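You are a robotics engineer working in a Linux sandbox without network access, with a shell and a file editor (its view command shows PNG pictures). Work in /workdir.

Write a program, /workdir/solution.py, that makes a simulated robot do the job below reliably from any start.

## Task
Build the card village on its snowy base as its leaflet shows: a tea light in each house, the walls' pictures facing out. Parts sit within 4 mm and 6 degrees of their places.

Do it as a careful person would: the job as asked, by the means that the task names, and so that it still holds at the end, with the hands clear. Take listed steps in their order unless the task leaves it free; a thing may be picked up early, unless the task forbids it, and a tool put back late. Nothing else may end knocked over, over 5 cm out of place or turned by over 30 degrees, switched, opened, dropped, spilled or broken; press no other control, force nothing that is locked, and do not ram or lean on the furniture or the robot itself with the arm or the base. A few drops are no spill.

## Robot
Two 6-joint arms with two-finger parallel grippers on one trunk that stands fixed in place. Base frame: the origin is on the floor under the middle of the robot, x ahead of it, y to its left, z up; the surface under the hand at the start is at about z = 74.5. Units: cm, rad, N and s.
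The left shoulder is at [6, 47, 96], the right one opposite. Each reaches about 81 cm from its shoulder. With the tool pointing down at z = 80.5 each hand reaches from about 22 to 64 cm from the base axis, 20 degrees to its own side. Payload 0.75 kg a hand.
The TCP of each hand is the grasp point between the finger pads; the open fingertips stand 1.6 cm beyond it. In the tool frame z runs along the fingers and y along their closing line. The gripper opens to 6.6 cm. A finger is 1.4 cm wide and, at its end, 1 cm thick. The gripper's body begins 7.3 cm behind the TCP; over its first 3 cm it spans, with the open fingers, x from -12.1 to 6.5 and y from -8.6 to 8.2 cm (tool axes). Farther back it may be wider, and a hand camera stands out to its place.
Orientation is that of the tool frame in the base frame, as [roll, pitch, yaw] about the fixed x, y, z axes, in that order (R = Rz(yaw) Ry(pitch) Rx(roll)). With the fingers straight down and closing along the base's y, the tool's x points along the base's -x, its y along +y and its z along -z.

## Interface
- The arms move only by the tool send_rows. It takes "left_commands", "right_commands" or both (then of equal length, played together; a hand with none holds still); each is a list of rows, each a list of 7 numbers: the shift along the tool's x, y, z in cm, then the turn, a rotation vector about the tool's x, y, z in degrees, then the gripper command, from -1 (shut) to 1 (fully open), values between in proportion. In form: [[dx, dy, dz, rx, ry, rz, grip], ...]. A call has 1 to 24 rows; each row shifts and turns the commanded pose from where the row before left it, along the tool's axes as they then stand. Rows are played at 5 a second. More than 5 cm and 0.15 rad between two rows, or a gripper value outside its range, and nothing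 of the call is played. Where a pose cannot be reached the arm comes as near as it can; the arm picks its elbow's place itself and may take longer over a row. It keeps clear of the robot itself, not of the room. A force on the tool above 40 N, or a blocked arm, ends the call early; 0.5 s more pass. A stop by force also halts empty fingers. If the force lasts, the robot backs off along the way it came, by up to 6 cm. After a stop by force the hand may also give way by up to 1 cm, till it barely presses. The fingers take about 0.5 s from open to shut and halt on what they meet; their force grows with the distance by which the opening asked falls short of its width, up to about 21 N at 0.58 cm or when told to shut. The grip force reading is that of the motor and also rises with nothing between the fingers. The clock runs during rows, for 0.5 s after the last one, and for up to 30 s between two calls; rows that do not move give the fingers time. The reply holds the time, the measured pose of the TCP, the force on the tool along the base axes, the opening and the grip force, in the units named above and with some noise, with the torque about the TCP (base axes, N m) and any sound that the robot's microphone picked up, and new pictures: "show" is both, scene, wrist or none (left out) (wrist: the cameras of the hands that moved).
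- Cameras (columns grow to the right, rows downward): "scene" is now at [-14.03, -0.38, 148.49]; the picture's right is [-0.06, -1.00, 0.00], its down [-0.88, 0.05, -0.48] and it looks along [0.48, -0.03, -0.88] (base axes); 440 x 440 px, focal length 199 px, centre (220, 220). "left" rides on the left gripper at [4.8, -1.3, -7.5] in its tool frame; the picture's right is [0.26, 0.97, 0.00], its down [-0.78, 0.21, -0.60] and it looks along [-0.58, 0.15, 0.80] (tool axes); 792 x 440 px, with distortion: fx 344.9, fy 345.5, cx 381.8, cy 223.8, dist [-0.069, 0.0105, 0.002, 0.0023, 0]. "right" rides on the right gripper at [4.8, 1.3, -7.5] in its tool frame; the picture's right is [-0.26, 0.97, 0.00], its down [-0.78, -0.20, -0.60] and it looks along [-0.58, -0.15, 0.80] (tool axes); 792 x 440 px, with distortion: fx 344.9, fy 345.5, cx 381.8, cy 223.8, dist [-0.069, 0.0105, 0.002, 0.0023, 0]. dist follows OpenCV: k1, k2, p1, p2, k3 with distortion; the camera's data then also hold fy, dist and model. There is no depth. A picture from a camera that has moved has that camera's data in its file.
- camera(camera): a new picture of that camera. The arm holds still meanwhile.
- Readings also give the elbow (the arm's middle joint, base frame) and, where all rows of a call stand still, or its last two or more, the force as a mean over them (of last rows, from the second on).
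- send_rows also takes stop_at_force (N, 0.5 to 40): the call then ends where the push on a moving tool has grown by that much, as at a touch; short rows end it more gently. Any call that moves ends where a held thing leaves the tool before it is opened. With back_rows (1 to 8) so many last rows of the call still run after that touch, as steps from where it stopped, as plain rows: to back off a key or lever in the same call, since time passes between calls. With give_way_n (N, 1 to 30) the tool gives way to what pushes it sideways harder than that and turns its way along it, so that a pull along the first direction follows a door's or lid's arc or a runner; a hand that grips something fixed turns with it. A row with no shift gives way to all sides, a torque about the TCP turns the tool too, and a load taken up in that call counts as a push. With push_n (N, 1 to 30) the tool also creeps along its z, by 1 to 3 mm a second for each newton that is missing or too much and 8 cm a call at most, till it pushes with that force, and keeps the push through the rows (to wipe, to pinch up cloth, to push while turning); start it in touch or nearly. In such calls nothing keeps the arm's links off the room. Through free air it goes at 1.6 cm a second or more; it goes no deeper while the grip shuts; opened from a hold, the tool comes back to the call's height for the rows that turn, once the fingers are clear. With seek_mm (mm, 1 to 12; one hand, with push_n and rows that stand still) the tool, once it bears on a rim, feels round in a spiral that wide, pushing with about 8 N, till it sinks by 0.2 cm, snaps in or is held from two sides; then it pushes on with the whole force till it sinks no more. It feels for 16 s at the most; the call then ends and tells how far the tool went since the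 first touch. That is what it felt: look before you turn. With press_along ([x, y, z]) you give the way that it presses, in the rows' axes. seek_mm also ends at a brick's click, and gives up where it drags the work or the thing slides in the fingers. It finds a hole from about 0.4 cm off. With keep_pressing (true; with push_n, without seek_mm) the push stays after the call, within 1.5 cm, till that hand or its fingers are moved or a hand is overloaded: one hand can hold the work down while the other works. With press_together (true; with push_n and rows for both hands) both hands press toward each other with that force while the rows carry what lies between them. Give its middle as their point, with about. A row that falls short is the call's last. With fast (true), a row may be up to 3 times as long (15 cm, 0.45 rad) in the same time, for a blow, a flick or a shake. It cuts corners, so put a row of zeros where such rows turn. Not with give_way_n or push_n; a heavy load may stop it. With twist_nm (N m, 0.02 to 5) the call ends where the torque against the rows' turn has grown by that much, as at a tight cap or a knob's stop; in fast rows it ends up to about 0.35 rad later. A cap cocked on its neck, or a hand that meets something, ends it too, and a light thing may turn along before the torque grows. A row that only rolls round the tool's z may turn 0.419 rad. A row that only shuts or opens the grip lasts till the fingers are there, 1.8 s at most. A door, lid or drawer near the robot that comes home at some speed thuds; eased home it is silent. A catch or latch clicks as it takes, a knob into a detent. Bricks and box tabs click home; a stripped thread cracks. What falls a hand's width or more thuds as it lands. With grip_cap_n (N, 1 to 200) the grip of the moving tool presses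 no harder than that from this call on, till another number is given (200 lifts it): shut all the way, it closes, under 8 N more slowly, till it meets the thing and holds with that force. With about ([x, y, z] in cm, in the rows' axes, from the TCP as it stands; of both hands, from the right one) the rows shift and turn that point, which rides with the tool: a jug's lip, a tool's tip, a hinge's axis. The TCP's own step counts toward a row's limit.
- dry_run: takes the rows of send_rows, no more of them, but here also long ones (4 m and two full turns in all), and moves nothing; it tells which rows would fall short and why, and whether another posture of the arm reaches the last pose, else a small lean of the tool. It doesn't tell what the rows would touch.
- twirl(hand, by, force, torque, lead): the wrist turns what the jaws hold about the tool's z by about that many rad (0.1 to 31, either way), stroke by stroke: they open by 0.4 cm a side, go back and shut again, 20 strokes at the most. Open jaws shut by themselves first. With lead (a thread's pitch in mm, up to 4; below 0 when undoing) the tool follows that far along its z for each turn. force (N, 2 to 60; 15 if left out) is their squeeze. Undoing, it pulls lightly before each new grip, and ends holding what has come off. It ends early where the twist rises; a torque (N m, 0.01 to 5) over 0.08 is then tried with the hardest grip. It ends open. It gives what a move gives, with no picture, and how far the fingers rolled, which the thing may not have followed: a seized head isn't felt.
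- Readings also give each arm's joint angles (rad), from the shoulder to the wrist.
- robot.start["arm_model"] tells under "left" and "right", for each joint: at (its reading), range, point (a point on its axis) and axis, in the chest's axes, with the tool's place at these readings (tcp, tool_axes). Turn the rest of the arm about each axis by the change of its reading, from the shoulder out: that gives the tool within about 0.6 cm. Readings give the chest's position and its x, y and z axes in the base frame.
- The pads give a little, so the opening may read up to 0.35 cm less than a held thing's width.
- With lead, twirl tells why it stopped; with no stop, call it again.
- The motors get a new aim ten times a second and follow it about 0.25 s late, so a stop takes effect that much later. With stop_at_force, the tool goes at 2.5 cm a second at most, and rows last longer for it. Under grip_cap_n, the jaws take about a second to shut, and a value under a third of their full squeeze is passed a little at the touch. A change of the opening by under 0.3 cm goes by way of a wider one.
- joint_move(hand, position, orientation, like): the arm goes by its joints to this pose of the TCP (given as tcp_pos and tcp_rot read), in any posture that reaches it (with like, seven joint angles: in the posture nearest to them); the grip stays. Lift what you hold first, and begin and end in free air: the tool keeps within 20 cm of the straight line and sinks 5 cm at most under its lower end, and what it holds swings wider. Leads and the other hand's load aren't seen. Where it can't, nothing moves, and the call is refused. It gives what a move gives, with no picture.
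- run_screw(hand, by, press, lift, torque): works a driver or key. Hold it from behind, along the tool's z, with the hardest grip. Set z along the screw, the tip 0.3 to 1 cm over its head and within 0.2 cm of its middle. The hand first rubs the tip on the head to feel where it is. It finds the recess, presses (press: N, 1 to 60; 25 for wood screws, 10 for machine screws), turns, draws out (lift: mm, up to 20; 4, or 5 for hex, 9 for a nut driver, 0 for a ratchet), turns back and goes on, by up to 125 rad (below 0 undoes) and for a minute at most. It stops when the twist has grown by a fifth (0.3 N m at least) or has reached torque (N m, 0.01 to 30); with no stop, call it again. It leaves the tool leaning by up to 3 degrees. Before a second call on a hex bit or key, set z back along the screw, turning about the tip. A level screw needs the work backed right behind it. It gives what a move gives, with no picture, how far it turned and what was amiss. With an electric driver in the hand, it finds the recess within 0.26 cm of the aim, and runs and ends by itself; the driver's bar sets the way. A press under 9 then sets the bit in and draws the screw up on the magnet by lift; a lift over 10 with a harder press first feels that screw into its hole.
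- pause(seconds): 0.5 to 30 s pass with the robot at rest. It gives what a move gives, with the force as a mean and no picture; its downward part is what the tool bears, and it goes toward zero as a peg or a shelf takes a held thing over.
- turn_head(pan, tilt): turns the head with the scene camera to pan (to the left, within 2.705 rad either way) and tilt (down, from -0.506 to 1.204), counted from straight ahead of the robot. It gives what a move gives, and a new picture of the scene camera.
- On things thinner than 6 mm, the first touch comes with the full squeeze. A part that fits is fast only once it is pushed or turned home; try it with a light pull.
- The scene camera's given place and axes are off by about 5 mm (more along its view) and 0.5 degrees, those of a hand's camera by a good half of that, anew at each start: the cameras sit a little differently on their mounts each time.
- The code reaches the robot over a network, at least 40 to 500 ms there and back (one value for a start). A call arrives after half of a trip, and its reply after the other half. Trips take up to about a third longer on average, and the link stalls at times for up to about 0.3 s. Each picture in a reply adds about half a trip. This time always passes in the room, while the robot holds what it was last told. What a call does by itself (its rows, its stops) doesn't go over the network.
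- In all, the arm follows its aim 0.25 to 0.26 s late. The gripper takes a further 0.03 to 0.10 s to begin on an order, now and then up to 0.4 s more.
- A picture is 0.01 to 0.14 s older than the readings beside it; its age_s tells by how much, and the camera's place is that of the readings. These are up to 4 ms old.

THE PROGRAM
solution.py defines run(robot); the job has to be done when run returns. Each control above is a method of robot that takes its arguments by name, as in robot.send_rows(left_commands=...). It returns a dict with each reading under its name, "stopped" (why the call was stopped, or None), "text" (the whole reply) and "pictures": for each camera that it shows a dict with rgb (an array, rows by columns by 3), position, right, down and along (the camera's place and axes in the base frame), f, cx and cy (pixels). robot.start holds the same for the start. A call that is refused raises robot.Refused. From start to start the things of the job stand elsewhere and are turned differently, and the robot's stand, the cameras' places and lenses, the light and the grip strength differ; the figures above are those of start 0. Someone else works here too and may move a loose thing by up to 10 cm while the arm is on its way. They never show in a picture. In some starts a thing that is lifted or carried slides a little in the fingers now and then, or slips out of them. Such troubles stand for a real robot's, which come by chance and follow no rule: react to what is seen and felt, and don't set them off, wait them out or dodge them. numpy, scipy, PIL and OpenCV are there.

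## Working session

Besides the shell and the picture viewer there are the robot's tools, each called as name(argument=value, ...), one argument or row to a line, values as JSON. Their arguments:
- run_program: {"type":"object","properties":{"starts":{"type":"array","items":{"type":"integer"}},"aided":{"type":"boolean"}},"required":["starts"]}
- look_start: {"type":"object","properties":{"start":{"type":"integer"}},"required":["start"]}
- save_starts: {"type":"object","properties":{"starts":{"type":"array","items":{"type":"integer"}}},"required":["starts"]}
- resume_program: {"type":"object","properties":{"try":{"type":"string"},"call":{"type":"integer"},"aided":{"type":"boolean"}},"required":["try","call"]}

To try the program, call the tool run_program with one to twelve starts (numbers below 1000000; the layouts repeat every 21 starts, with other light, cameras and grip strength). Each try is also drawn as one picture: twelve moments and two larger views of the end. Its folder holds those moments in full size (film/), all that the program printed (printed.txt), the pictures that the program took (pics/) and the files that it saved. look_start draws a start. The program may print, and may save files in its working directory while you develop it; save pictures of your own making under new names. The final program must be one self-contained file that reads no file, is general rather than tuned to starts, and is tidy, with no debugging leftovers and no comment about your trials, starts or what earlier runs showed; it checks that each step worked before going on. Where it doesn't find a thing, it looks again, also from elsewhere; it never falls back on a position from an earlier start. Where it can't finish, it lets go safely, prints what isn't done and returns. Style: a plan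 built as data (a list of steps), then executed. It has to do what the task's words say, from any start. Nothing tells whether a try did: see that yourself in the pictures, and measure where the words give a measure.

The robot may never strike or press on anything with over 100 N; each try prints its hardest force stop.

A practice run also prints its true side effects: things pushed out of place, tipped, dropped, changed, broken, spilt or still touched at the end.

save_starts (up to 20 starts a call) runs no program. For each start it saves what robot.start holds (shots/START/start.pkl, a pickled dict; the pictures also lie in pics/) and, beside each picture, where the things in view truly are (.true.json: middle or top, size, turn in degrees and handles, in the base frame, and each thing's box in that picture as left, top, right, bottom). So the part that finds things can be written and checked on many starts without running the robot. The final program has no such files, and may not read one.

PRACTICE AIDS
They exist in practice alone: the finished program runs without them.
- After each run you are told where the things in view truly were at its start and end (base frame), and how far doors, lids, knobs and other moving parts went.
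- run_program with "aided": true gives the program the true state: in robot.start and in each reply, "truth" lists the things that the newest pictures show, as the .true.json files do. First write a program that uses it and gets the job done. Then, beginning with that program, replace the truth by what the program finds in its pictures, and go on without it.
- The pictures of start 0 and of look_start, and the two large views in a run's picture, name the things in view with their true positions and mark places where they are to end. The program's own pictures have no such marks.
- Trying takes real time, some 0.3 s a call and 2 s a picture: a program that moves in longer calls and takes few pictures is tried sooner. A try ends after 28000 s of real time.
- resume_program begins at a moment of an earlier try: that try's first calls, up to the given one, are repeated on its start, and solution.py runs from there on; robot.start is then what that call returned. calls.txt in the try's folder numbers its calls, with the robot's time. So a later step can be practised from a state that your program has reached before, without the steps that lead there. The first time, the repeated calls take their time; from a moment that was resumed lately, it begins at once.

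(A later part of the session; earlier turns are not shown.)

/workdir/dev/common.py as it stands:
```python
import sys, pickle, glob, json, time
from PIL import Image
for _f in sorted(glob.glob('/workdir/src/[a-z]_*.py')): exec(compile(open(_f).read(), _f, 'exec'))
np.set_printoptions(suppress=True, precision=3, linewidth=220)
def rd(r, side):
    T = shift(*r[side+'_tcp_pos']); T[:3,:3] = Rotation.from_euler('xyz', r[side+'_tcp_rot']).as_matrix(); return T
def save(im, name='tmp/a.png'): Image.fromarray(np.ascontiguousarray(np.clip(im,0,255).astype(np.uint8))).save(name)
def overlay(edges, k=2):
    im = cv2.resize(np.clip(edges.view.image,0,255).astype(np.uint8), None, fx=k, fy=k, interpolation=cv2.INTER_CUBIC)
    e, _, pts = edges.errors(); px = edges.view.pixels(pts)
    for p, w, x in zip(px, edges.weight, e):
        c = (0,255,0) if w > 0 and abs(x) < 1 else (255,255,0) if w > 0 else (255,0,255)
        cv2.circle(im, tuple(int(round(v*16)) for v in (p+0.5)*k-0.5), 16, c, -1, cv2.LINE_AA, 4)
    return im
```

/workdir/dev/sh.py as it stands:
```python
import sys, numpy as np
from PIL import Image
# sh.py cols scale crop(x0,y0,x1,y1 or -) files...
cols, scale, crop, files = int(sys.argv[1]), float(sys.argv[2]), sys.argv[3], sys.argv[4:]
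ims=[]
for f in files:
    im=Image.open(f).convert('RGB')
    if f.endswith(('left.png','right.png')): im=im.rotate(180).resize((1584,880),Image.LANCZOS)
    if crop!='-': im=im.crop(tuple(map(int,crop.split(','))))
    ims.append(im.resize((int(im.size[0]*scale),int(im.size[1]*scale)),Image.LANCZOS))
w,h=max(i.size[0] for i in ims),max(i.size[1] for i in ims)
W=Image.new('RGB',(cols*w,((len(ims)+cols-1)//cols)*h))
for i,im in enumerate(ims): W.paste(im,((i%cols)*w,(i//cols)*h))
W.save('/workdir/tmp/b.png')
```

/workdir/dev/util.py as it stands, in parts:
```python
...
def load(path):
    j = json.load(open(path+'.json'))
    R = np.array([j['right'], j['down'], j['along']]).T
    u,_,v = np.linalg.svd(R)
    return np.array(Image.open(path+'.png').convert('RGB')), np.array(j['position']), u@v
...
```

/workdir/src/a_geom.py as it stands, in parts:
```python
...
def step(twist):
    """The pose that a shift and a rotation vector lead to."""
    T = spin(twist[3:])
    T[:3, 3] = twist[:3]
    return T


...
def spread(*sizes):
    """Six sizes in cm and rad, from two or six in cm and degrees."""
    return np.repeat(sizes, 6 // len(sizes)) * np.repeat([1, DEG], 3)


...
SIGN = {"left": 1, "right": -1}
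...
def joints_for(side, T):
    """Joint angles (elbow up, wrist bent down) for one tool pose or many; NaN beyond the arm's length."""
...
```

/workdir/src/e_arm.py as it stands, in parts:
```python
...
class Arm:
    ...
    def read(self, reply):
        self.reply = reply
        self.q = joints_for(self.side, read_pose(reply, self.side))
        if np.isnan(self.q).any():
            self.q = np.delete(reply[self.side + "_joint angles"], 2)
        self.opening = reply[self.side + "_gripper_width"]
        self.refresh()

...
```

View /workdir/tmp/b.png

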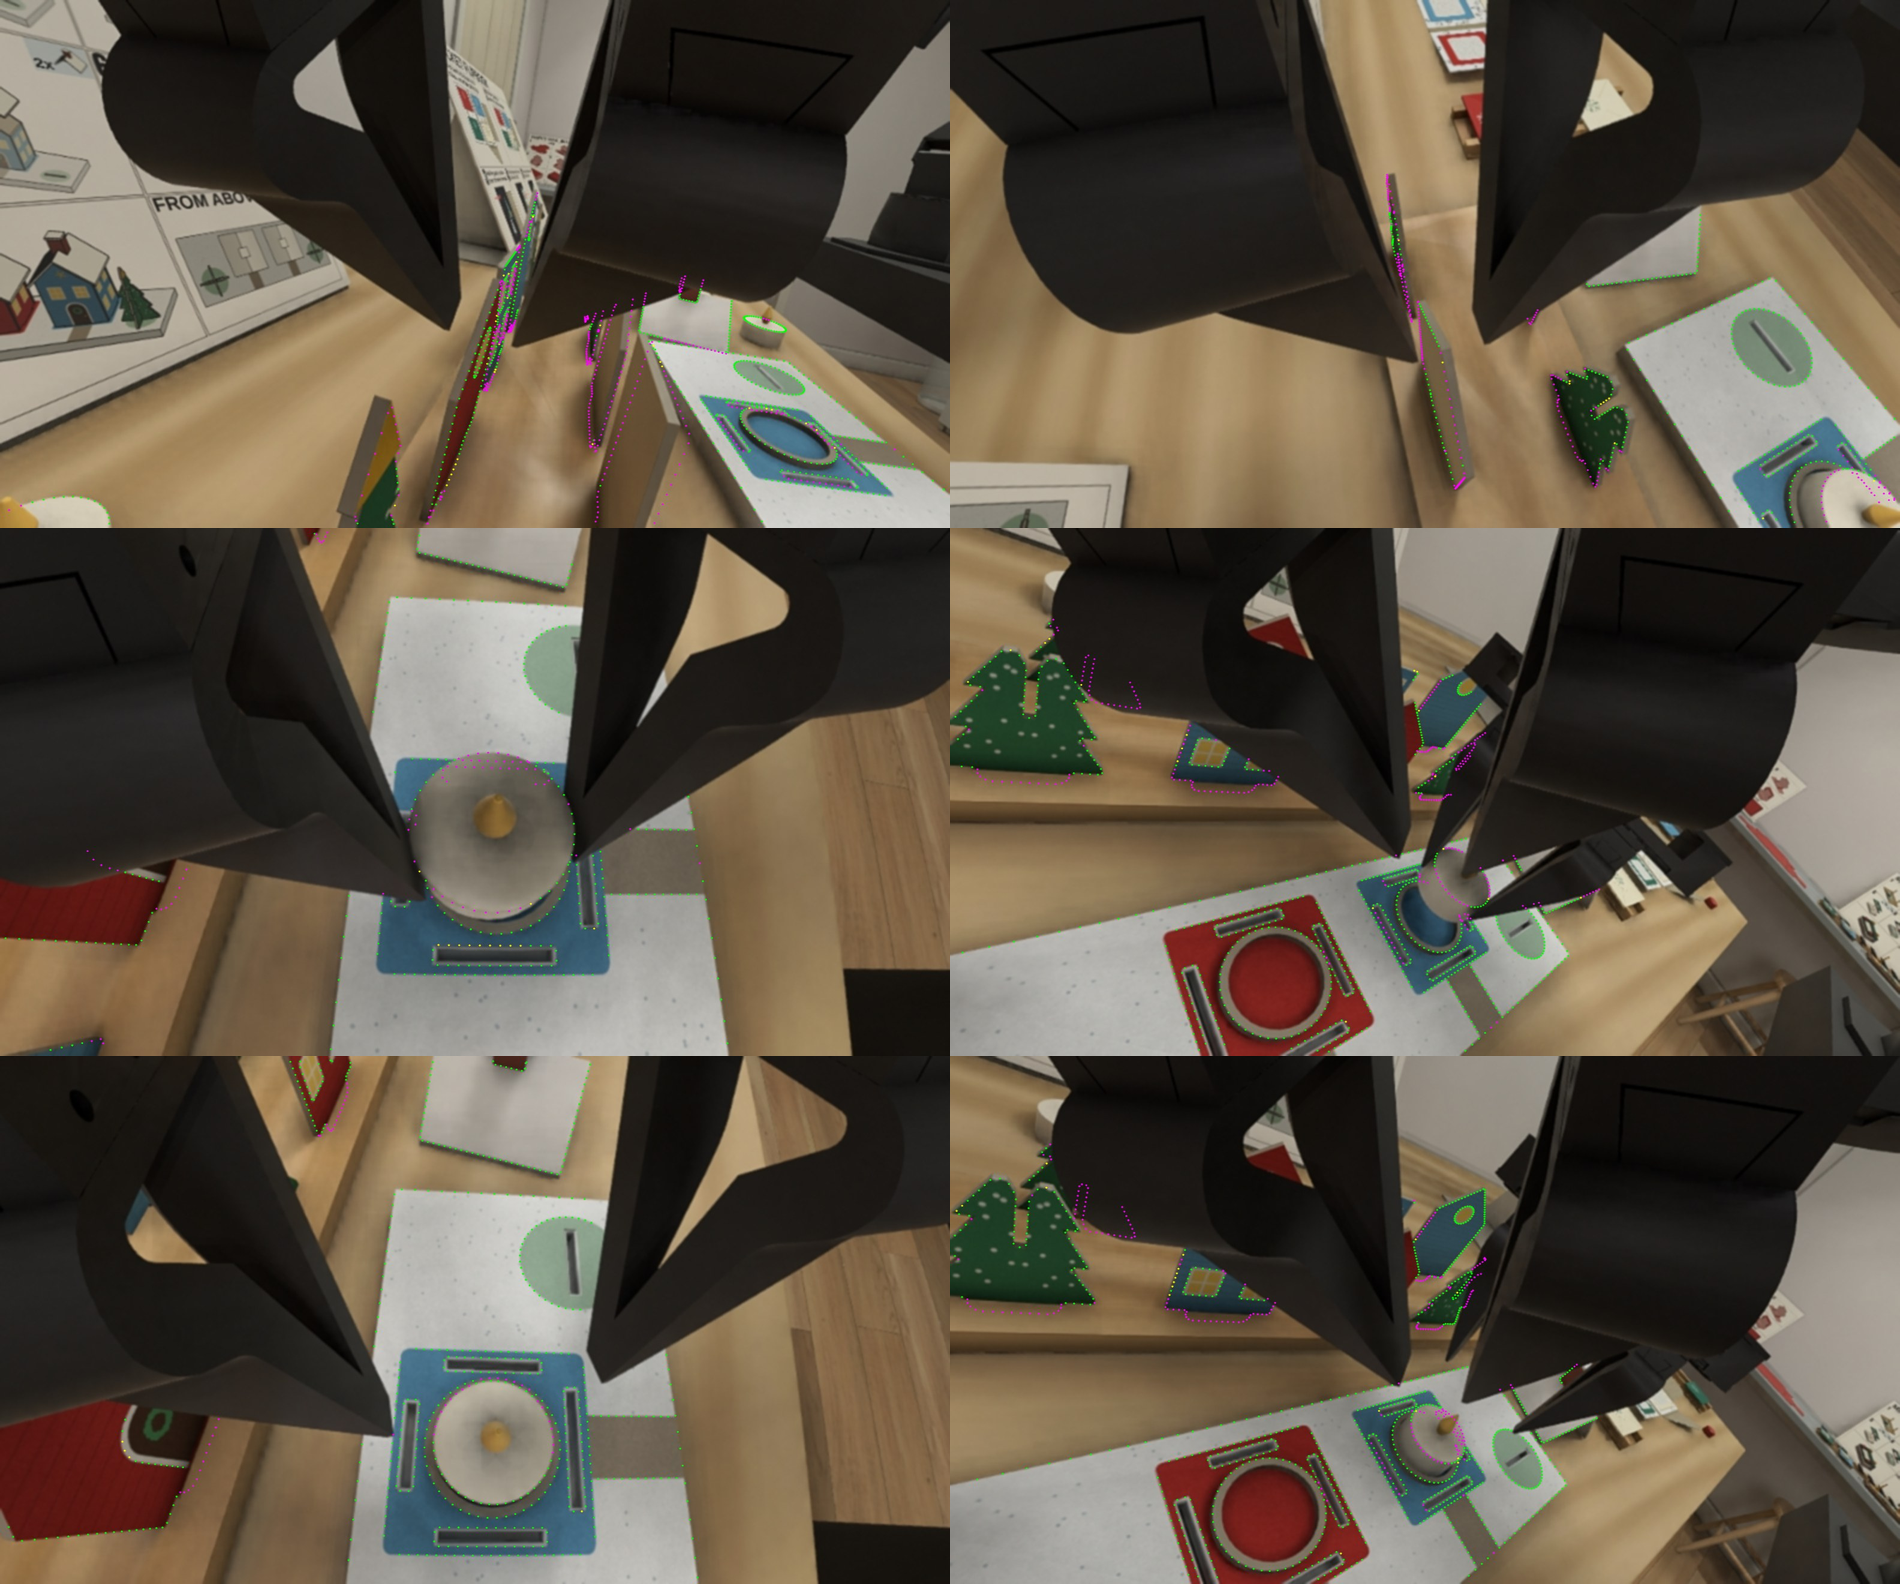

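```bash
cd /workdir && cat > dev/lg.py <<'EOF'
exec(open('dev/common.py').read())
L=pickle.load(open(f'runs/{sys.argv[1]}/log.pkl','rb')); a,b=int(sys.argv[2]),int(sys.argv[3]); prev={}
np.set_printoptions(precision=1)
for n,name,kw,r in L:
    for side in SIGN:
        T=rd(r,side); q=joints_for(side,T)
        if a<=n<=b and side+'_commands' in kw and side in prev:
            C=prev[side][0]
            for row in kw[side+'_commands']: C=C@step(np.array(row[:6])*spread(1,1))
            print(n,side[0],len(kw[side+'_commands']),'cmd dq',(joints_for(side,C)-prev[side][1])*1000,'dq',(q-prev[side][1])*1000,'dp mm',(T[:3,3]-prev[side][0][:3,3])*10,'F',r[side+'_force'],r[side+'_gripper_width'])
        prev[side]=T,q
EOF
python dev/lg.py 016_start0 86 99; cat runs/016_start0/pics/$(ls runs/016_start0/pics | head -1); ls runs/016_start0/pics | tr '\n' ' '; python dev/sh.py 2 1.6 1000,380,1584,880 runs/015_start0/pics/168_right.png; python - <<'EOF'
from PIL import Image
import glob
print(sorted(glob.glob('/workdir/runs/011_start0/pics/*.png')))
EOF
```

```text
86 r 4 cmd dq [ 13.4  34.7  23.7   1.1 -39.   -6.6] dq [  1.   28.1  18.9   7.5 -48.3 -13.4] dp mm [ -1.3  -1.2 -18.6] F [0.9, 1.2, 2.7] 3.62
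87 l 1 cmd dq [0. 0. 0. 0. 0. 0.] dq [ 0.3  0.2 -0.8 -0.6  0.2  0.9] dp mm [ 0.  -0.2  0.1] F [-3.1, 4.2, 0.5] 1.62
87 r 1 cmd dq [0. 0. 0. 0. 0. 0.] dq [ 1.1  1.5 -0.5 -2.2  0.1  2.1] dp mm [-0.3  0.  -0.7] F [0.0, 1.4, 2.3] 3.62
88 r 1 cmd dq [  1.  -31.6  10.2  -0.1  -0.1   0.1] dq [ 2.4 -0.1  0.9 -4.7 11.7  0.1] dp mm [-2.6 -1.4 -0.5] F [5.5, 4.1, -3.2] 3.62
89 r 1 cmd dq [-11.5  -5.3   0.7  -0.6  -0.1   0.4] dq [ 0.  -5.7 -1.1  1.6  2.5 -1.5] dp mm [0.4 0.9 3.2] F [5.7, 7.2, -3.1] 3.62
90 r 1 cmd dq [-1.4 36.6  0.5 -0.1 -0.1  0. ] dq [ 0.   5.3  5.4 -2.8 -3.4  3.4] dp mm [-1.2 -2.  -4.2] F [-1.2, -1.3, 4.0] 3.62
91 r 1 cmd dq [  0.1 -30.6 -27.6  -0.2   0.2   0.1] dq [ -1.    0.8 -13.5  -0.3  -1.2  -2. ] dp mm [3.9 3.2 3.2] F [-0.5, -0.5, -3.4] 3.62
92 r 1 cmd dq [13.  -6.3 18.3  0.9  0.2 -0.4] dq [ 1.6 -9.1  3.6 -0.6 -3.9  1.2] dp mm [0.2 1.1 3.7] F [7.2, 6.1, -3.2] 3.62
93 r 1 cmd dq [-0.1 33.2 10.1  0.1  0.1  0. ] dq [ 1.   3.9 11.6  0.9 -1.6  1.1] dp mm [-3.6 -2.9 -5.1] F [0.9, 1.2, 1.2] 3.62
94 r 1 cmd dq [-10.5 -30.3   0.2  -0.2  -0.2   0.1] dq [ 0.3 -1.4  0.5 -0.3  5.9  0.7] dp mm [-1.  -0.6  0.5] F [4.5, 6.0, -3.2] 3.62
95 r 1 cmd dq [ -2.2   0.1 -25.   -0.2   0.    0.1] dq [ -2.8  -0.7 -16.7   2.7   3.8  -2.7] dp mm [4.5 3.4 4.9] F [-1.2, -0.9, -3.1] 3.62
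96 r 1 cmd dq [ 0.  31.5 16.8  0.2 -0.6 -0.2] dq [ 1.   9.1  0.9 -2.3 -5.1  4.2] dp mm [-0.7 -0.7 -4.9] F [1.2, 1.8, 1.9] 3.62
97 r 1 cmd dq [ -0.4 -30.8  11.5  -0.1  -0.1   0.1] dq [-0.7  0.3  7.2 -0.   2.9 -0.3] dp mm [-2.  -2.5 -2.1] F [5.8, 7.9, -3.8] 3.62
98 r 2 cmd dq [  9.4  41.8  -4.8   1.  -17.8  -3.7] dq [ -0.4   5.4   3.9   2.7 -17.2  -4. ] dp mm [ 1.   0.5 -3.5] F [-2.0, -2.2, 6.3] 3.62
99 l 1 cmd dq [0. 0. 0. 0. 0. 0.] dq [ 0.2  0.2 -0.3 -0.2  0.   0.3] dp mm [ 0.  -0.1  0. ] F [-2.4, 2.0, 1.3] 1.62
99 r 1 cmd dq [0. 0. 0. 0. 0. 0.] dq [0. 0. 0. 0. 0. 0.] dp mm [0. 0. 0.] F [-1.0, -2.0, 6.0] 3.62
{"position": [54.58, 13.52, 87.88], "right": [0.9714, 0.2007, -0.127], "down": [0.1711, -0.2203, 0.9603], "along": [0.1647, -0.9545, -0.2483], "f": 344.9, "cx": 381.8, "cy": 223.8, "fy": 345.5, "dist": [-0.069, 0.0105, 0.002, 0.0023, 0], "model": "radial", "age_s": 0.031}088_left.json 088_left.png 097_left.json 097_left.png 105_right.json 105_right.png 111_right.json 111_right.png 117_left.json 117_left.png 117_right.json 117_right.png 119_left.json 119_left.png 119_right.json 119_right.png 132_left.json 132_left.png 132_right.json 132_right.png 135_left.json 135_left.png 135_right.json 135_right.png 142_right.json 142_right.png ['/workdir/runs/011_start0/pics/000_left.png', '/workdir/runs/011_start0/pics/000_right.png', '/workdir/runs/011_start0/pics/000_scene.png', '/workdir/runs/011_start0/pics/009_left.png', '/workdir/runs/011_start0/pics/015_left.png', '/workdir/runs/011_start0/pics/021_left.png', '/workdir/runs/011_start0/pics/027_left.png', '/workdir/runs/011_start0/pics/031_left.png', '/workdir/runs/011_start0/pics/038_left.png', '/workdir/runs/011_start0/pics/049_right.png', '/workdir/runs/011_start0/pics/055_right.png', '/workdir/runs/011_start0/pics/061_right.png',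 '/workdir/runs/011_start0/pics/066_right.png', '/workdir/runs/011_start0/pics/071_right.png', '/workdir/runs/011_start0/pics/077_right.png']
```

```bash
cd /workdir && ls -la . src dev && wc -l src/*.py dev/*.py && cat src/a_geom.py src/b_shapes.py
```

```text
.:
total 104
drwxr-xr-x  9 agent agent  4096 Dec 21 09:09 .
drwxr-xr-x 22 root  root   4096 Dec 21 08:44 ..
drwxr-xr-x  2 agent agent  4096 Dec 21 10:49 dev
drwxr-xr-x  2 agent agent  4096 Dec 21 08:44 pics
drwxr-xr-x 19 agent agent  4096 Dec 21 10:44 runs
drwxr-xr-x 22 agent agent  4096 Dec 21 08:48 shots
-rw-r--r--  1 agent agent 67312 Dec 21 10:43 solution.py
drwxr-xr-x  2 agent agent  4096 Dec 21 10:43 src
drwxr-xr-x  3 agent agent  4096 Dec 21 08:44 start0
drwxr-xr-x  2 agent agent  4096 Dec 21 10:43 tmp

dev:
total 176
drwxr-xr-x 2 agent agent 4096 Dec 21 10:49 .
drwxr-xr-x 9 agent agent 4096 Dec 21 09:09 ..
-rw-r--r-- 1 agent agent  997 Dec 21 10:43 aid.py
-rw-r--r-- 1 agent agent  921 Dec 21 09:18 common.py
-rw-r--r-- 1 agent agent  500 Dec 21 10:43 dry.py
-rw-r--r-- 1 agent agent  589 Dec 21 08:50 e1.py
-rw-r--r-- 1 agent agent  998 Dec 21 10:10 e10.py
-rw-r--r-- 1 agent agent 1450 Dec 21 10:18 e11.py
-rw-r--r-- 1 agent agent  938 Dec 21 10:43 e12.py
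-rw-r--r-- 1 agent agent  901 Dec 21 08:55 e2.py
-rw-r--r-- 1 agent agent 1866 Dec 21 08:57 e3.py
-rw-r--r-- 1 agent agent 1293 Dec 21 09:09 e4.py
-rw-r--r-- 1 agent agent 1940 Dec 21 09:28 e5.py
-rw-r--r-- 1 agent agent 1937 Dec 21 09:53 e6.py
-rw-r--r-- 1 agent agent 1827 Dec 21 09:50 e7.py
-rw-r--r-- 1 agent agent 1640 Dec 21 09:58 e8.py
-rw-r--r-- 1 agent agent 1748 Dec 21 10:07 e9.py
-rw-r--r-- 1 agent agent 1092 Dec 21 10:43 fake.py
-rw-r--r-- 1 agent agent 2700 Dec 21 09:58 harness.py
-rw-r--r-- 1 agent agent 2347 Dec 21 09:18 id1.py
-rw-r--r-- 1 agent agent 1739 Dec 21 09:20 id2.py
-rw-r--r-- 1 agent agent  477 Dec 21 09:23 id3.py
-rw-r--r-- 1 agent agent  474 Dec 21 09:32 id4.py
-rw-r--r-- 1 agent agent 1441 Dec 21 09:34 id5.py
-rw-r--r-- 1 agent agent 1736 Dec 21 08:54 kin.py
-rw-r--r-- 1 agent agent 1491 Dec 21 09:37 layouts.py
-rw-r--r-- 1 agent agent  678 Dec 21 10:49 lg.py
-rw-r--r-- 1 agent agent 1833 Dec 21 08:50 lib0.py
-rw-r--r-- 1 agent agent 2898 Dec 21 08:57 lib1.py
-rw-r--r-- 1 agent agent 1471 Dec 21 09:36 m4.py
-rw-r--r-- 1 agent agent  516 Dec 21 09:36 m5.py
-rw-r--r-- 1 agent agent 1543 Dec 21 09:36 m6.py
-rw-r--r-- 1 agent agent 1158 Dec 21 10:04 m7.py
-rw-r--r-- 1 agent agent 4843 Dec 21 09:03 meas.py
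-rw-r--r-- 1 agent agent 2481 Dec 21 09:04 meas2.py
-rw-r--r-- 1 agent agent  516 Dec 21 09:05 meas3.py
-rw-r--r-- 1 agent agent 1783 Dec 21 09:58 plan0.py
-rw-r--r-- 1 agent agent 1769 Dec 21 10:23 plan1.py
-rw-r--r-- 1 agent agent 2161 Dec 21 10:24 plan2.py
-rw-r--r-- 1 agent agent 1168 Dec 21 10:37 plan3.py
-rw-r--r-- 1 agent agent 1020 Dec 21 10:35 plan4.py
-rw-r--r-- 1 agent agent  702 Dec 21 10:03 sh.py
-rw-r--r-- 1 agent agent 2887 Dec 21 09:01 util.py

src:
total 80
drwxr-xr-x 2 agent agent  4096 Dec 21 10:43 .
drwxr-xr-x 9 agent agent  4096 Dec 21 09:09 ..
-rw-r--r-- 1 agent agent  4582 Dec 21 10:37 a_geom.py
-rw-r--r-- 1 agent agent 11834 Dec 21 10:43 b_shapes.py
-rw-r--r-- 1 agent agent 10914 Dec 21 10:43 c_vision.py
-rw-r--r-- 1 agent agent  6676 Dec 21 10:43 e_arm.py
-rw-r--r-- 1 agent agent 11759 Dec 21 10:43 f_bench.py
-rw-r--r-- 1 agent agent 10984 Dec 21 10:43 g_route.py
-rw-r--r-- 1 agent agent  5928 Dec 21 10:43 h_build.py
   147 src/a_geom.py
   242 src/b_shapes.py
   224 src/c_vision.py
   141 src/e_arm.py
   231 src/f_bench.py
   210 src/g_route.py
   126 src/h_build.py
    14 dev/aid.py
    14 dev/common.py
     8 dev/dry.py
    14 dev/e1.py
    20 dev/e10.py
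    28 dev/e11.py
    17 dev/e12.py
    24 dev/e2.py
    43 dev/e3.py
    25 dev/e4.py
    40 dev/e5.py
    28 dev/e6.py
    37 dev/e7.py
    28 dev/e8.py
    27 dev/e9.py
    18 dev/fake.py
    48 dev/harness.py
    35 dev/id1.py
    28 dev/id2.py
     8 dev/id3.py
    12 dev/id4.py
    23 dev/id5.py
    40 dev/kin.py
    22 dev/layouts.py
    11 dev/lg.py
    39 dev/lib0.py
    56 dev/lib1.py
    25 dev/m4.py
     9 dev/m5.py
    26 dev/m6.py
    16 dev/m7.py
    83 dev/meas.py
    44 dev/meas2.py
    12 dev/meas3.py
    33 dev/plan0.py
    32 dev/plan1.py
    34 dev/plan2.py
    17 dev/plan3.py
    16 dev/plan4.py
    14 dev/sh.py
    53 dev/util.py
  2442 total
import collections
import contextlib
import functools
import itertools

import cv2
import numpy as np
from scipy.optimize import least_squares
from scipy.spatial import ConvexHull
from scipy.spatial.transform import Rotation

# ---------------------------------------------------------------- poses (4 x 4, cm)

X, Y, Z = np.eye(3)
DEG = np.pi / 180
TABLE = 74.5


def shift(x=0.0, y=0.0, z=0.0):
    T = np.eye(4)
    T[:3, 3] = x, y, z
    return T


def spin(vector):
    T = np.eye(4)
    T[:3, :3] = cv2.Rodrigues(np.asarray(vector, float))[0]
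    return T


def turn(axis, degrees):
    return spin(axis * degrees * DEG)


def inverse(T):
    out = np.eye(4)
    out[:3, :3] = T[:3, :3].T
    out[:3, 3] = -T[:3, :3].T @ T[:3, 3]
    return out


def apply(T, points):
    return np.asarray(points, float) @ T[:3, :3].T + T[:3, 3]


def step(twist):
    """The pose that a shift and a rotation vector lead to."""
    T = spin(twist[3:])
    T[:3, 3] = twist[:3]
    return T


def between(A, B):
    """Shift and rotation vector from pose A to pose B, in the axes of A."""
    T = inverse(A) @ B
    return np.r_[T[:3, 3], Rotation.from_matrix(T[:3, :3]).as_rotvec()]


def apart(A, B):
    """Distance (cm) and angle (degrees) between two poses."""
    twist = between(A, B)
    return np.linalg.norm(twist[:3]), np.linalg.norm(twist[3:]) / DEG


def blend(A, B, part):
    return A @ step(between(A, B) * part)


def adjoint(T):
    R = T[:3, :3]
    return np.block([[R, np.cross(T[:3, 3], R.T).T], [np.zeros((3, 3)), R]])


def yaw(T):
    return np.arctan2(T[1, 0], T[0, 0]) / DEG


def spread(*sizes):
    """Six sizes in cm and rad, from two or six in cm and degrees."""
    return np.repeat(sizes, 6 // len(sizes)) * np.repeat([1, DEG], 3)


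def unit(v):
    return v / np.maximum(np.linalg.norm(v, axis=-1, keepdims=True), 1e-9)


# ---------------------------------------------------------------- arm kinematics

SIGN = {"left": 1, "right": -1}
UPPER_ARM, UPPER_BEND, FOREARM, WRIST_TO_TCP = 30.59, 0.1962, 30.0, 19.97
LIMITS = np.array([[-3.054, 3.054], [-1.815, 1.2217], [0.035, 3.1067],
                   [-3.054, 3.054], [-1.8326, 2.199], [-3.054, 3.054]])
DOWN = turn(Y, 180)


def shoulder(side):
    return np.array([6.0, 47.0 * SIGN[side], 96.0])


def chain(side, q):
    """The frames of the six joints and of the tool."""
    up = -SIGN[side] * Z
    frames = [shift(*shoulder(side)) @ spin(up * q[0])]
    frames.append(frames[-1] @ spin(Y * q[1]))
    elbow = UPPER_ARM * np.array([np.sin(UPPER_BEND), 0, np.cos(UPPER_BEND)])
    frames.append(frames[-1] @ shift(*elbow) @ spin(Y * q[2]))
    frames.append(frames[-1] @ shift(z=FOREARM) @ spin(up * q[3]))
    frames.append(frames[-1] @ spin(Y * q[4]))
    frames.append(frames[-1] @ spin(up * q[5]))
    frames.append(frames[-1] @ shift(z=WRIST_TO_TCP))
    return frames


def forward(side, q):
    return chain(side, q)[-1]


def jacobian(side, q):
    """The tool's twist, in its own axes, for each joint's turn."""
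    frames = chain(side, q)
    axes = np.array([F[:3, 1] if i in (1, 2, 4) else -SIGN[side] * F[:3, 2] for i, F in enumerate(frames[:6])])
    arms = frames[6][:3, 3] - np.array([F[:3, 3] for F in frames[:6]])
    R = frames[6][:3, :3]
    return np.vstack([(np.cross(axes, arms) @ R).T, (axes @ R).T])


def joints_for(side, T):
    """Joint angles (elbow up, wrist bent down) for one tool pose or many; NaN beyond the arm's length."""
    x, y, z = np.moveaxis(T[..., :3, 3] - T[..., :3, 2] * WRIST_TO_TCP - shoulder(side), -1, 0)
    cosine = (x * x + y * y + z * z - UPPER_ARM ** 2 - FOREARM ** 2) / (2 * UPPER_ARM * FOREARM)
    heading, bend = np.arctan2(y, x), np.arccos(np.where(abs(cosine) < 1, cosine, np.nan))
    lean = np.arctan2(np.hypot(x, y), z) - np.arctan2(FOREARM * np.sin(bend), UPPER_ARM + FOREARM * cosine)
    c, s, ch, sh = np.cos(lean + bend), np.sin(lean + bend), np.cos(heading), np.sin(heading)
    axes = np.array([[ch * c, sh * c, -s], [-sh, ch, 0 * c], [ch * s, sh * s, c]])
    M, g = np.einsum("ij...,...jk->ik...", axes, T[..., :3, :3]), -SIGN[side]
    return np.stack([g * heading, lean - UPPER_BEND, bend + UPPER_BEND, g * np.arctan2(M[1, 2], M[0, 2]),
                     np.arccos(np.clip(M[2, 2], -1, 1)), g * np.arctan2(M[2, 1], -M[2, 0])], -1)


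def mount(side):
    """The hand camera's nominal pose in the tool frame."""
    g = SIGN[side]
    u, _, v = np.linalg.svd(np.array([[0.256 * g, 0.967, 0], [-0.776, 0.205 * g, -0.597], [-0.577, 0.153 * g, 0.803]]).T)
    T = shift(4.81, -1.29 * g, -7.47)
    T[:3, :3] = u @ v
    return T



# ---------------------------------------------------------------- what the things look like

RED, BLUE, FIR, MINT = (165, 38, 34), (75, 135, 175), (38, 108, 60), (145, 178, 148)
WHITE, CREAM, FLAME, BRICK = (220, 220, 218), (225, 218, 198), (215, 170, 75), (115, 52, 42)
WOOD, GRAVEL, RING, KRAFT = (190, 155, 105), (150, 135, 112), (175, 160, 135), (170, 140, 100)
PAINT = {"red": RED, "blue": BLUE}

BOARD = 1.4             # thickness of the base and of the rack
CARD = 0.3              # thickness of a card
TAB = 0.8               # length of the tab under a card
TAB_WIDTH = {"door": 4.0, "gable": 2.8, "window": 3.4, "short": 3.0, "tall": 5.4}
PLOTS = {"red": (-4.9, 1.2), "blue": (4.9, 1.2)}
LAWNS = {"red": (-12.6, -2.2), "blue": (12.6, -2.2)}
RACK_ROWS = {-3.1: (-22.05, "red window, short, blue window, red door, short, red window"),
             3.1: (-19.95, "blue door, tall, red gable, blue window, blue gable, tall")}
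RACK_PITCH = 8.4
WALL_OFFSET = 2.95      # from the middle of a plot to its slots
WALL_SIDES = (("door", 0), ("window", 90), ("gable", 180), ("window", 270))
EAVES = {"red": 5.0, "blue": 7.0}
GABLE = 3.15            # height of a gable above the eaves
RIDGE = 4.06            # height of a roof's ridge above its lower edges
OPEN = 6.6              # the gripper's full opening


def rectangle(x, y, half_x, half_y):
    return np.array([(x - half_x, y - half_y), (x + half_x, y - half_y),
                     (x + half_x, y + half_y), (x - half_x, y + half_y)])


def circle(x, y, radius, count=48, arc=360):
    angles = np.linspace(0, arc * DEG, count, endpoint=arc < 360)
    return np.c_[x + radius * np.cos(angles), y + radius * np.sin(angles)]


def mirrored(right_half):
    """The whole outline of a shape that is symmetric about x = 0."""
    half = np.array(right_half, float)
    return np.vstack([half, half[half[:, 0] > 0][::-1] * (-1, 1)])


def flat(points, z=0.0):
    return np.c_[points, np.full(len(points), z)]


def box(xs, ys, zs):
    return np.array(list(itertools.product(xs, ys, zs)), float)


class Shape:
    """A thing's coloured edges and patches, the triangles that hide what lies behind, and its bulk."""

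    def __init__(self):
        self.edges = np.zeros((0, 15))      # point, tangent, face normal, colour inside, colour outside
        self.patches = np.zeros((0, 10))    # point, normal, colour, weight
        self.triangles = np.zeros((0, 3, 3))
        self.hulls = []
        self.hides_itself = False

    def line(self, frame, corners, inside, outside=None, closed=True, gap=0.3):
        """Edges in the plane z = 0 of a frame, seen from +z, with the inside to their left."""
        corners = np.asarray(corners, float)
        ends = np.roll(corners, -1, 0)
        for a, b in list(zip(corners, ends))[:None if closed else -1]:
            count = max(1, round(np.linalg.norm(b - a) / gap))
            points = apply(frame, flat(a + (b - a) * (np.arange(count)[:, None] + 0.5) / count))
            rest = np.r_[frame[:3, :2] @ unit(b - a), frame[:3, 2], inside, outside or (np.nan,) * 3]
            self.edges = np.vstack([self.edges, np.c_[points, np.tile(rest, (count, 1))]])

    def paint(self, frame, points, colour, weight=1.0):
        """Spots of a colour, seen from +z; with a negative weight, spots that must not have it."""
        rest = np.r_[frame[:3, 2], colour, weight]
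        self.patches = np.vstack([self.patches, np.c_[apply(frame, flat(points)), np.tile(rest, (len(points), 1))]])

    def sheet(self, frame, corners, thickness=CARD):
        """A convex plate below the plane z = 0 of a frame."""
        p = apply(frame, flat(corners, -thickness / 2))
        self.triangles = np.vstack([self.triangles, [(p[0], p[i], p[i + 1]) for i in range(1, len(p) - 1)]])
        self.hulls.append(ConvexHull(apply(frame, np.vstack([flat(corners), flat(corners, -thickness)]))))

    def block(self, corners):
        self.hulls.append(ConvexHull(corners))
        self.triangles = np.vstack([self.triangles, corners[self.hulls[-1].simplices]])

    def corners(self):
        return np.vstack([hull.points[hull.vertices] for hull in self.hulls])

    def bounds(self):
        return self.corners.min(0)[:, None], self.corners.max(0)[:, None]

    def dots(self):
        """Points all over the surface."""
        points = []
        for a, b, c in np.vstack([hull.points[hull.simplices] for hull in self.hulls]):
            count = int(max(np.linalg.norm([a - b, b - c, c - a], axis=1)) / 0.4) + 1
            i, j = np.triu_indices(count + 1)
            points.append(a + np.outer(i, b - a) / count + np.outer(j - i, c - a) / count)
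        points = np.vstack([self.corners] + points)
        pitch = max(0.7, np.ptp(points, axis=0).max() / 25)
        return points[np.unique(np.floor(points / pitch), axis=0, return_index=True)[1]]

    def planes(self):
        """The bounding planes of each hull, as many for each."""
        sets = [np.unique(hull.equations.round(5), axis=0) for hull in self.hulls]
        return np.array([np.resize(planes, (max(map(len, sets)), 4)) for planes in sets], np.float32)

    def gap(self, pose, points):
        """The least distance between the shape, standing at a pose, and some points."""
        back = inverse(pose)
        local = (back[:3, :3] @ points.T + back[:3, 3:]).astype(np.float32)
        low, high = self.bounds
        local = local[:, ((local > low - 4) & (local < high + 4)).all(0)]
        return float((self.planes[..., :3] @ local + self.planes[..., 3:]).max(1).min(initial=4.0))


def base_shape():
    """Base frame: z = 0 on its top, x toward the blue plot, the paths on the side of -y."""
    shape, top = Shape(), np.eye(4)
    shape.line(top, rectangle(0, 0, 16, 5.75), WHITE, WOOD, gap=0.6)
    shape.paint(top, box((-15, -10, 0, 10, 15), (-4.9, 1.5, 4.7), [0])[:, :2], WHITE)
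    for colour, (x, y) in PLOTS.items():
        for kind, side in WALL_SIDES:
            frame = shift(x, y) @ turn(Z, side)
            shape.line(frame, [(-3.1, -3.5), (3.1, -3.5)], PAINT[colour], WHITE, False)
            shape.line(frame, rectangle(0, -WALL_OFFSET, TAB_WIDTH[kind] / 2 + 0.16, 0.285)[::-1], PAINT[colour], WHITE)
        for side in (-1, 1):
            shape.line(top, [(x + 1.1 * side, -4 - 1.6 * side), (x + 1.1 * side, -4 + 1.6 * side)], GRAVEL, WHITE, False)
        shape.line(shift(x, y, 0.4), circle(0, 0, 2.35), RING)
        shape.line(top, circle(*LAWNS[colour], 2.305), MINT, WHITE)
        shape.paint(top, np.vstack([rectangle(x, y, 2.7, 2.7), circle(x, y, 1.0, 6)]), PAINT[colour])
        shape.paint(top, rectangle(*LAWNS[colour], 1.0, 1.2), MINT)
    shape.block(box((-16, 16), (-5.75, 5.75), (-BOARD, 0)))
    return shape


def rack_shape():
    """Rack frame: z = 0 on its top, x along its rows, the cards' pictures on the side of -y."""
    shape = Shape()
    shape.block(box((-26.5, 26.5), (-5.5, 5.5), (-BOARD, 0)))
    return shape


def card_outline(kind, colour):
    if kind == "short":
        return mirrored([(1.2, -TAB), (1.5, 0.35 - TAB), (1.5, 0), (2.7, 0), (2.7, 0.25), (1.62, 2.2), (2.25, 2.2), (1.25, 4.2),
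                         (1.75, 4.2), (0.78, 6.0), (0.45, 6.0), (0.18, 5.4), (0.18, 3.0)])
    if kind == "tall":
        return mirrored([(0, 3.0), (0.18, 3.0), (0.18, 0.6), (0.45, 0), (2.7, 0), (2.7, 0.25), (1.72, 2.2), (2.3, 2.2),
                         (1.32, 4.2), (1.8, 4.2), (0.9, 6.0), (1.3, 6.0), (0.65, 7.6), (0.9, 7.6), (0, 9.2)])
    tab, eaves = TAB_WIDTH[kind] / 2, EAVES[colour]
    top = [(2.75, 0), (2.75, eaves)] if kind == "window" else [(3.1, 0), (3.1, eaves + 0.05), (0, eaves + GABLE)]
    return mirrored([(tab - 0.3, -TAB), (tab, 0.35 - TAB), (tab, 0)] + top)


def card_shape(kind, colour):
    """Card frame: x along the card, z up from its shoulders, the picture on the side of -y."""
    shape, outline = Shape(), card_outline(kind, colour)
    front = turn(X, 90) @ shift(z=CARD / 2)
    paint = PAINT.get(colour, FIR)
    plain = [(x, z) for x in (-1.6, 1.6) for z in (1.0, 4.0)] if colour else [(-1.2, 1.2), (1.2, 1.2), (-0.8, 3), (0.8, 3)]
    for face, tone in ((front, paint), (turn(Z, 180) @ front, KRAFT if colour else FIR)):
        shape.line(face, outline, tone)
        shape.paint(face, plain + [(0, outline[:, 1].max() - 1)], tone)
    if kind == "window":
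        rows = (2.55,) if colour == "red" else (2.15, 5.15)
    else:
        rows = (5.15,) if (kind, colour) == ("door", "blue") else ()
    for x, z in itertools.product((-1.4, 1.4), rows):
        shape.line(front, rectangle(x, z, 0.8, 0.95)[::-1], paint, WHITE)
    if kind == "door":
        arch = np.vstack([(1.2, 0.1), circle(0, 2.35, 1.2, 13, 180), (-1.2, 0.1)])
        shape.line(front, arch[::-1], paint, WHITE, False)
    if kind == "gable":
        shape.line(front, circle(0, EAVES[colour] + 0.25, 0.95, 24)[::-1], paint, WHITE)
    upper = outline[outline[:, 1] >= 0]
    shape.sheet(front, upper[ConvexHull(upper).vertices])
    if kind != "tall":
        shape.sheet(front, rectangle(0, -TAB / 2, TAB_WIDTH[kind] / 2, TAB / 2))
    return shape


def roof_shape():
    """Roof frame: z = 0 under its lower edges, the ridge along y."""
    shape, length = Shape(), 3.83 * np.sqrt(2)
    shape.hides_itself = True
    for side in (0, 180):
        slope = turn(Z, side) @ shift(z=RIDGE) @ turn(Y, 45)
        shape.line(slope, rectangle(length / 2, 0, length / 2, 3.8), WHITE, closed=False)
        shape.sheet(slope, rectangle(length / 2, 0, length / 2, 3.8))
        shape.paint(slope, box((2, 4.5), (-3, 0, 3), [0])[:, :2], WHITE)
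        shape.paint(slope, box([0.5], (-3, 3), [0])[:, :2], WHITE)
        shape.paint(turn(Z, side), [(5.2, -2.5), (5.2, 2.5), (-2.8, 5.2), (2.8, 5.2)], WHITE, -0.7)
    for side, foot in ((0, RIDGE), (90, RIDGE - 0.8), (180, RIDGE), (270, RIDGE - 0.8)):
        wall = turn(Z, side) @ turn(X, 90) @ shift(z=0.8)
        shape.line(wall, [(-0.8, 5.6), (-0.8, RIDGE - 0.8), (0, foot), (0.8, RIDGE - 0.8), (0.8, 5.6)], BRICK, closed=False)
        shape.paint(wall, [(0, 4.4), (0, 5.2)], BRICK, 2)
    shape.block(box((-0.8, 0.8), (-0.8, 0.8), (3.3, 6.1)))
    return shape


def light_shape():
    """Tea light frame: z = 0 under the middle of its body."""
    shape, top = Shape(), shift(z=1.7)
    shape.line(top, circle(0, 0, 1.9), CREAM)
    shape.paint(top, circle(0, 0, 1.3, 10), CREAM)
    shape.paint(shift(z=2.5), [(0, 0)], FLAME, 3)
    shape.paint(np.eye(4), circle(0, 0, 3.4, 10), CREAM, -0.7)
    shape.sheet(top, circle(0, 0, 1.9, 10), 1.7)
    shape.block(box((-0.35, 0.35), (-0.35, 0.35), (1.7, 3.6)))
    return shape


@functools.lru_cache(None)
def part_shape(kind, colour):
    return roof_shape() if kind == "roof" else light_shape() if kind == "light" else card_shape(kind, colour)


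@functools.lru_cache(None)
def hand_shape(side, opening):
    """Tool frame: two fingers, their rail, the camera, a bracket and the wrist."""
    shape = Shape()
    for way in (-1, 1):
        cuts = ((1.6, 0.6, (0, 0.45)), (-5.4, 2.7, (0.4, 2.3)), (-7.0, 2.7, (0.5, 2.3)))
        shape.block(np.vstack([box((-x, x), way * (opening / 2 + np.array(ys)), [z]) for z, x, ys in cuts]))
    half = max(7.9, 5.4 + opening / 2)
    shape.block(box((-2.8, 2.8), (-half, half), (-10.5, -7.0)))
    shape.hulls.append(ConvexHull(mount(side)[:3, 3] + box((-1.3, 1.8), (-1.3, 1.3), (-2.5, 0.6))))
    shape.block(box((-12.4, -2), (-2.6, 2.6), (-14, -8.8)))
    shape.block(box((-4.5, 4.5), (-4.5, 4.5), (-24, -10.5)))
    return shape


def forearm_shape():
    """In the frame of the fourth joint, from the wrist back past the elbow."""
    shape = Shape()
    shape.block(box((-4, 4), (-4.5, 4.5), (-FOREARM - 4, 0)))
    return shape
```

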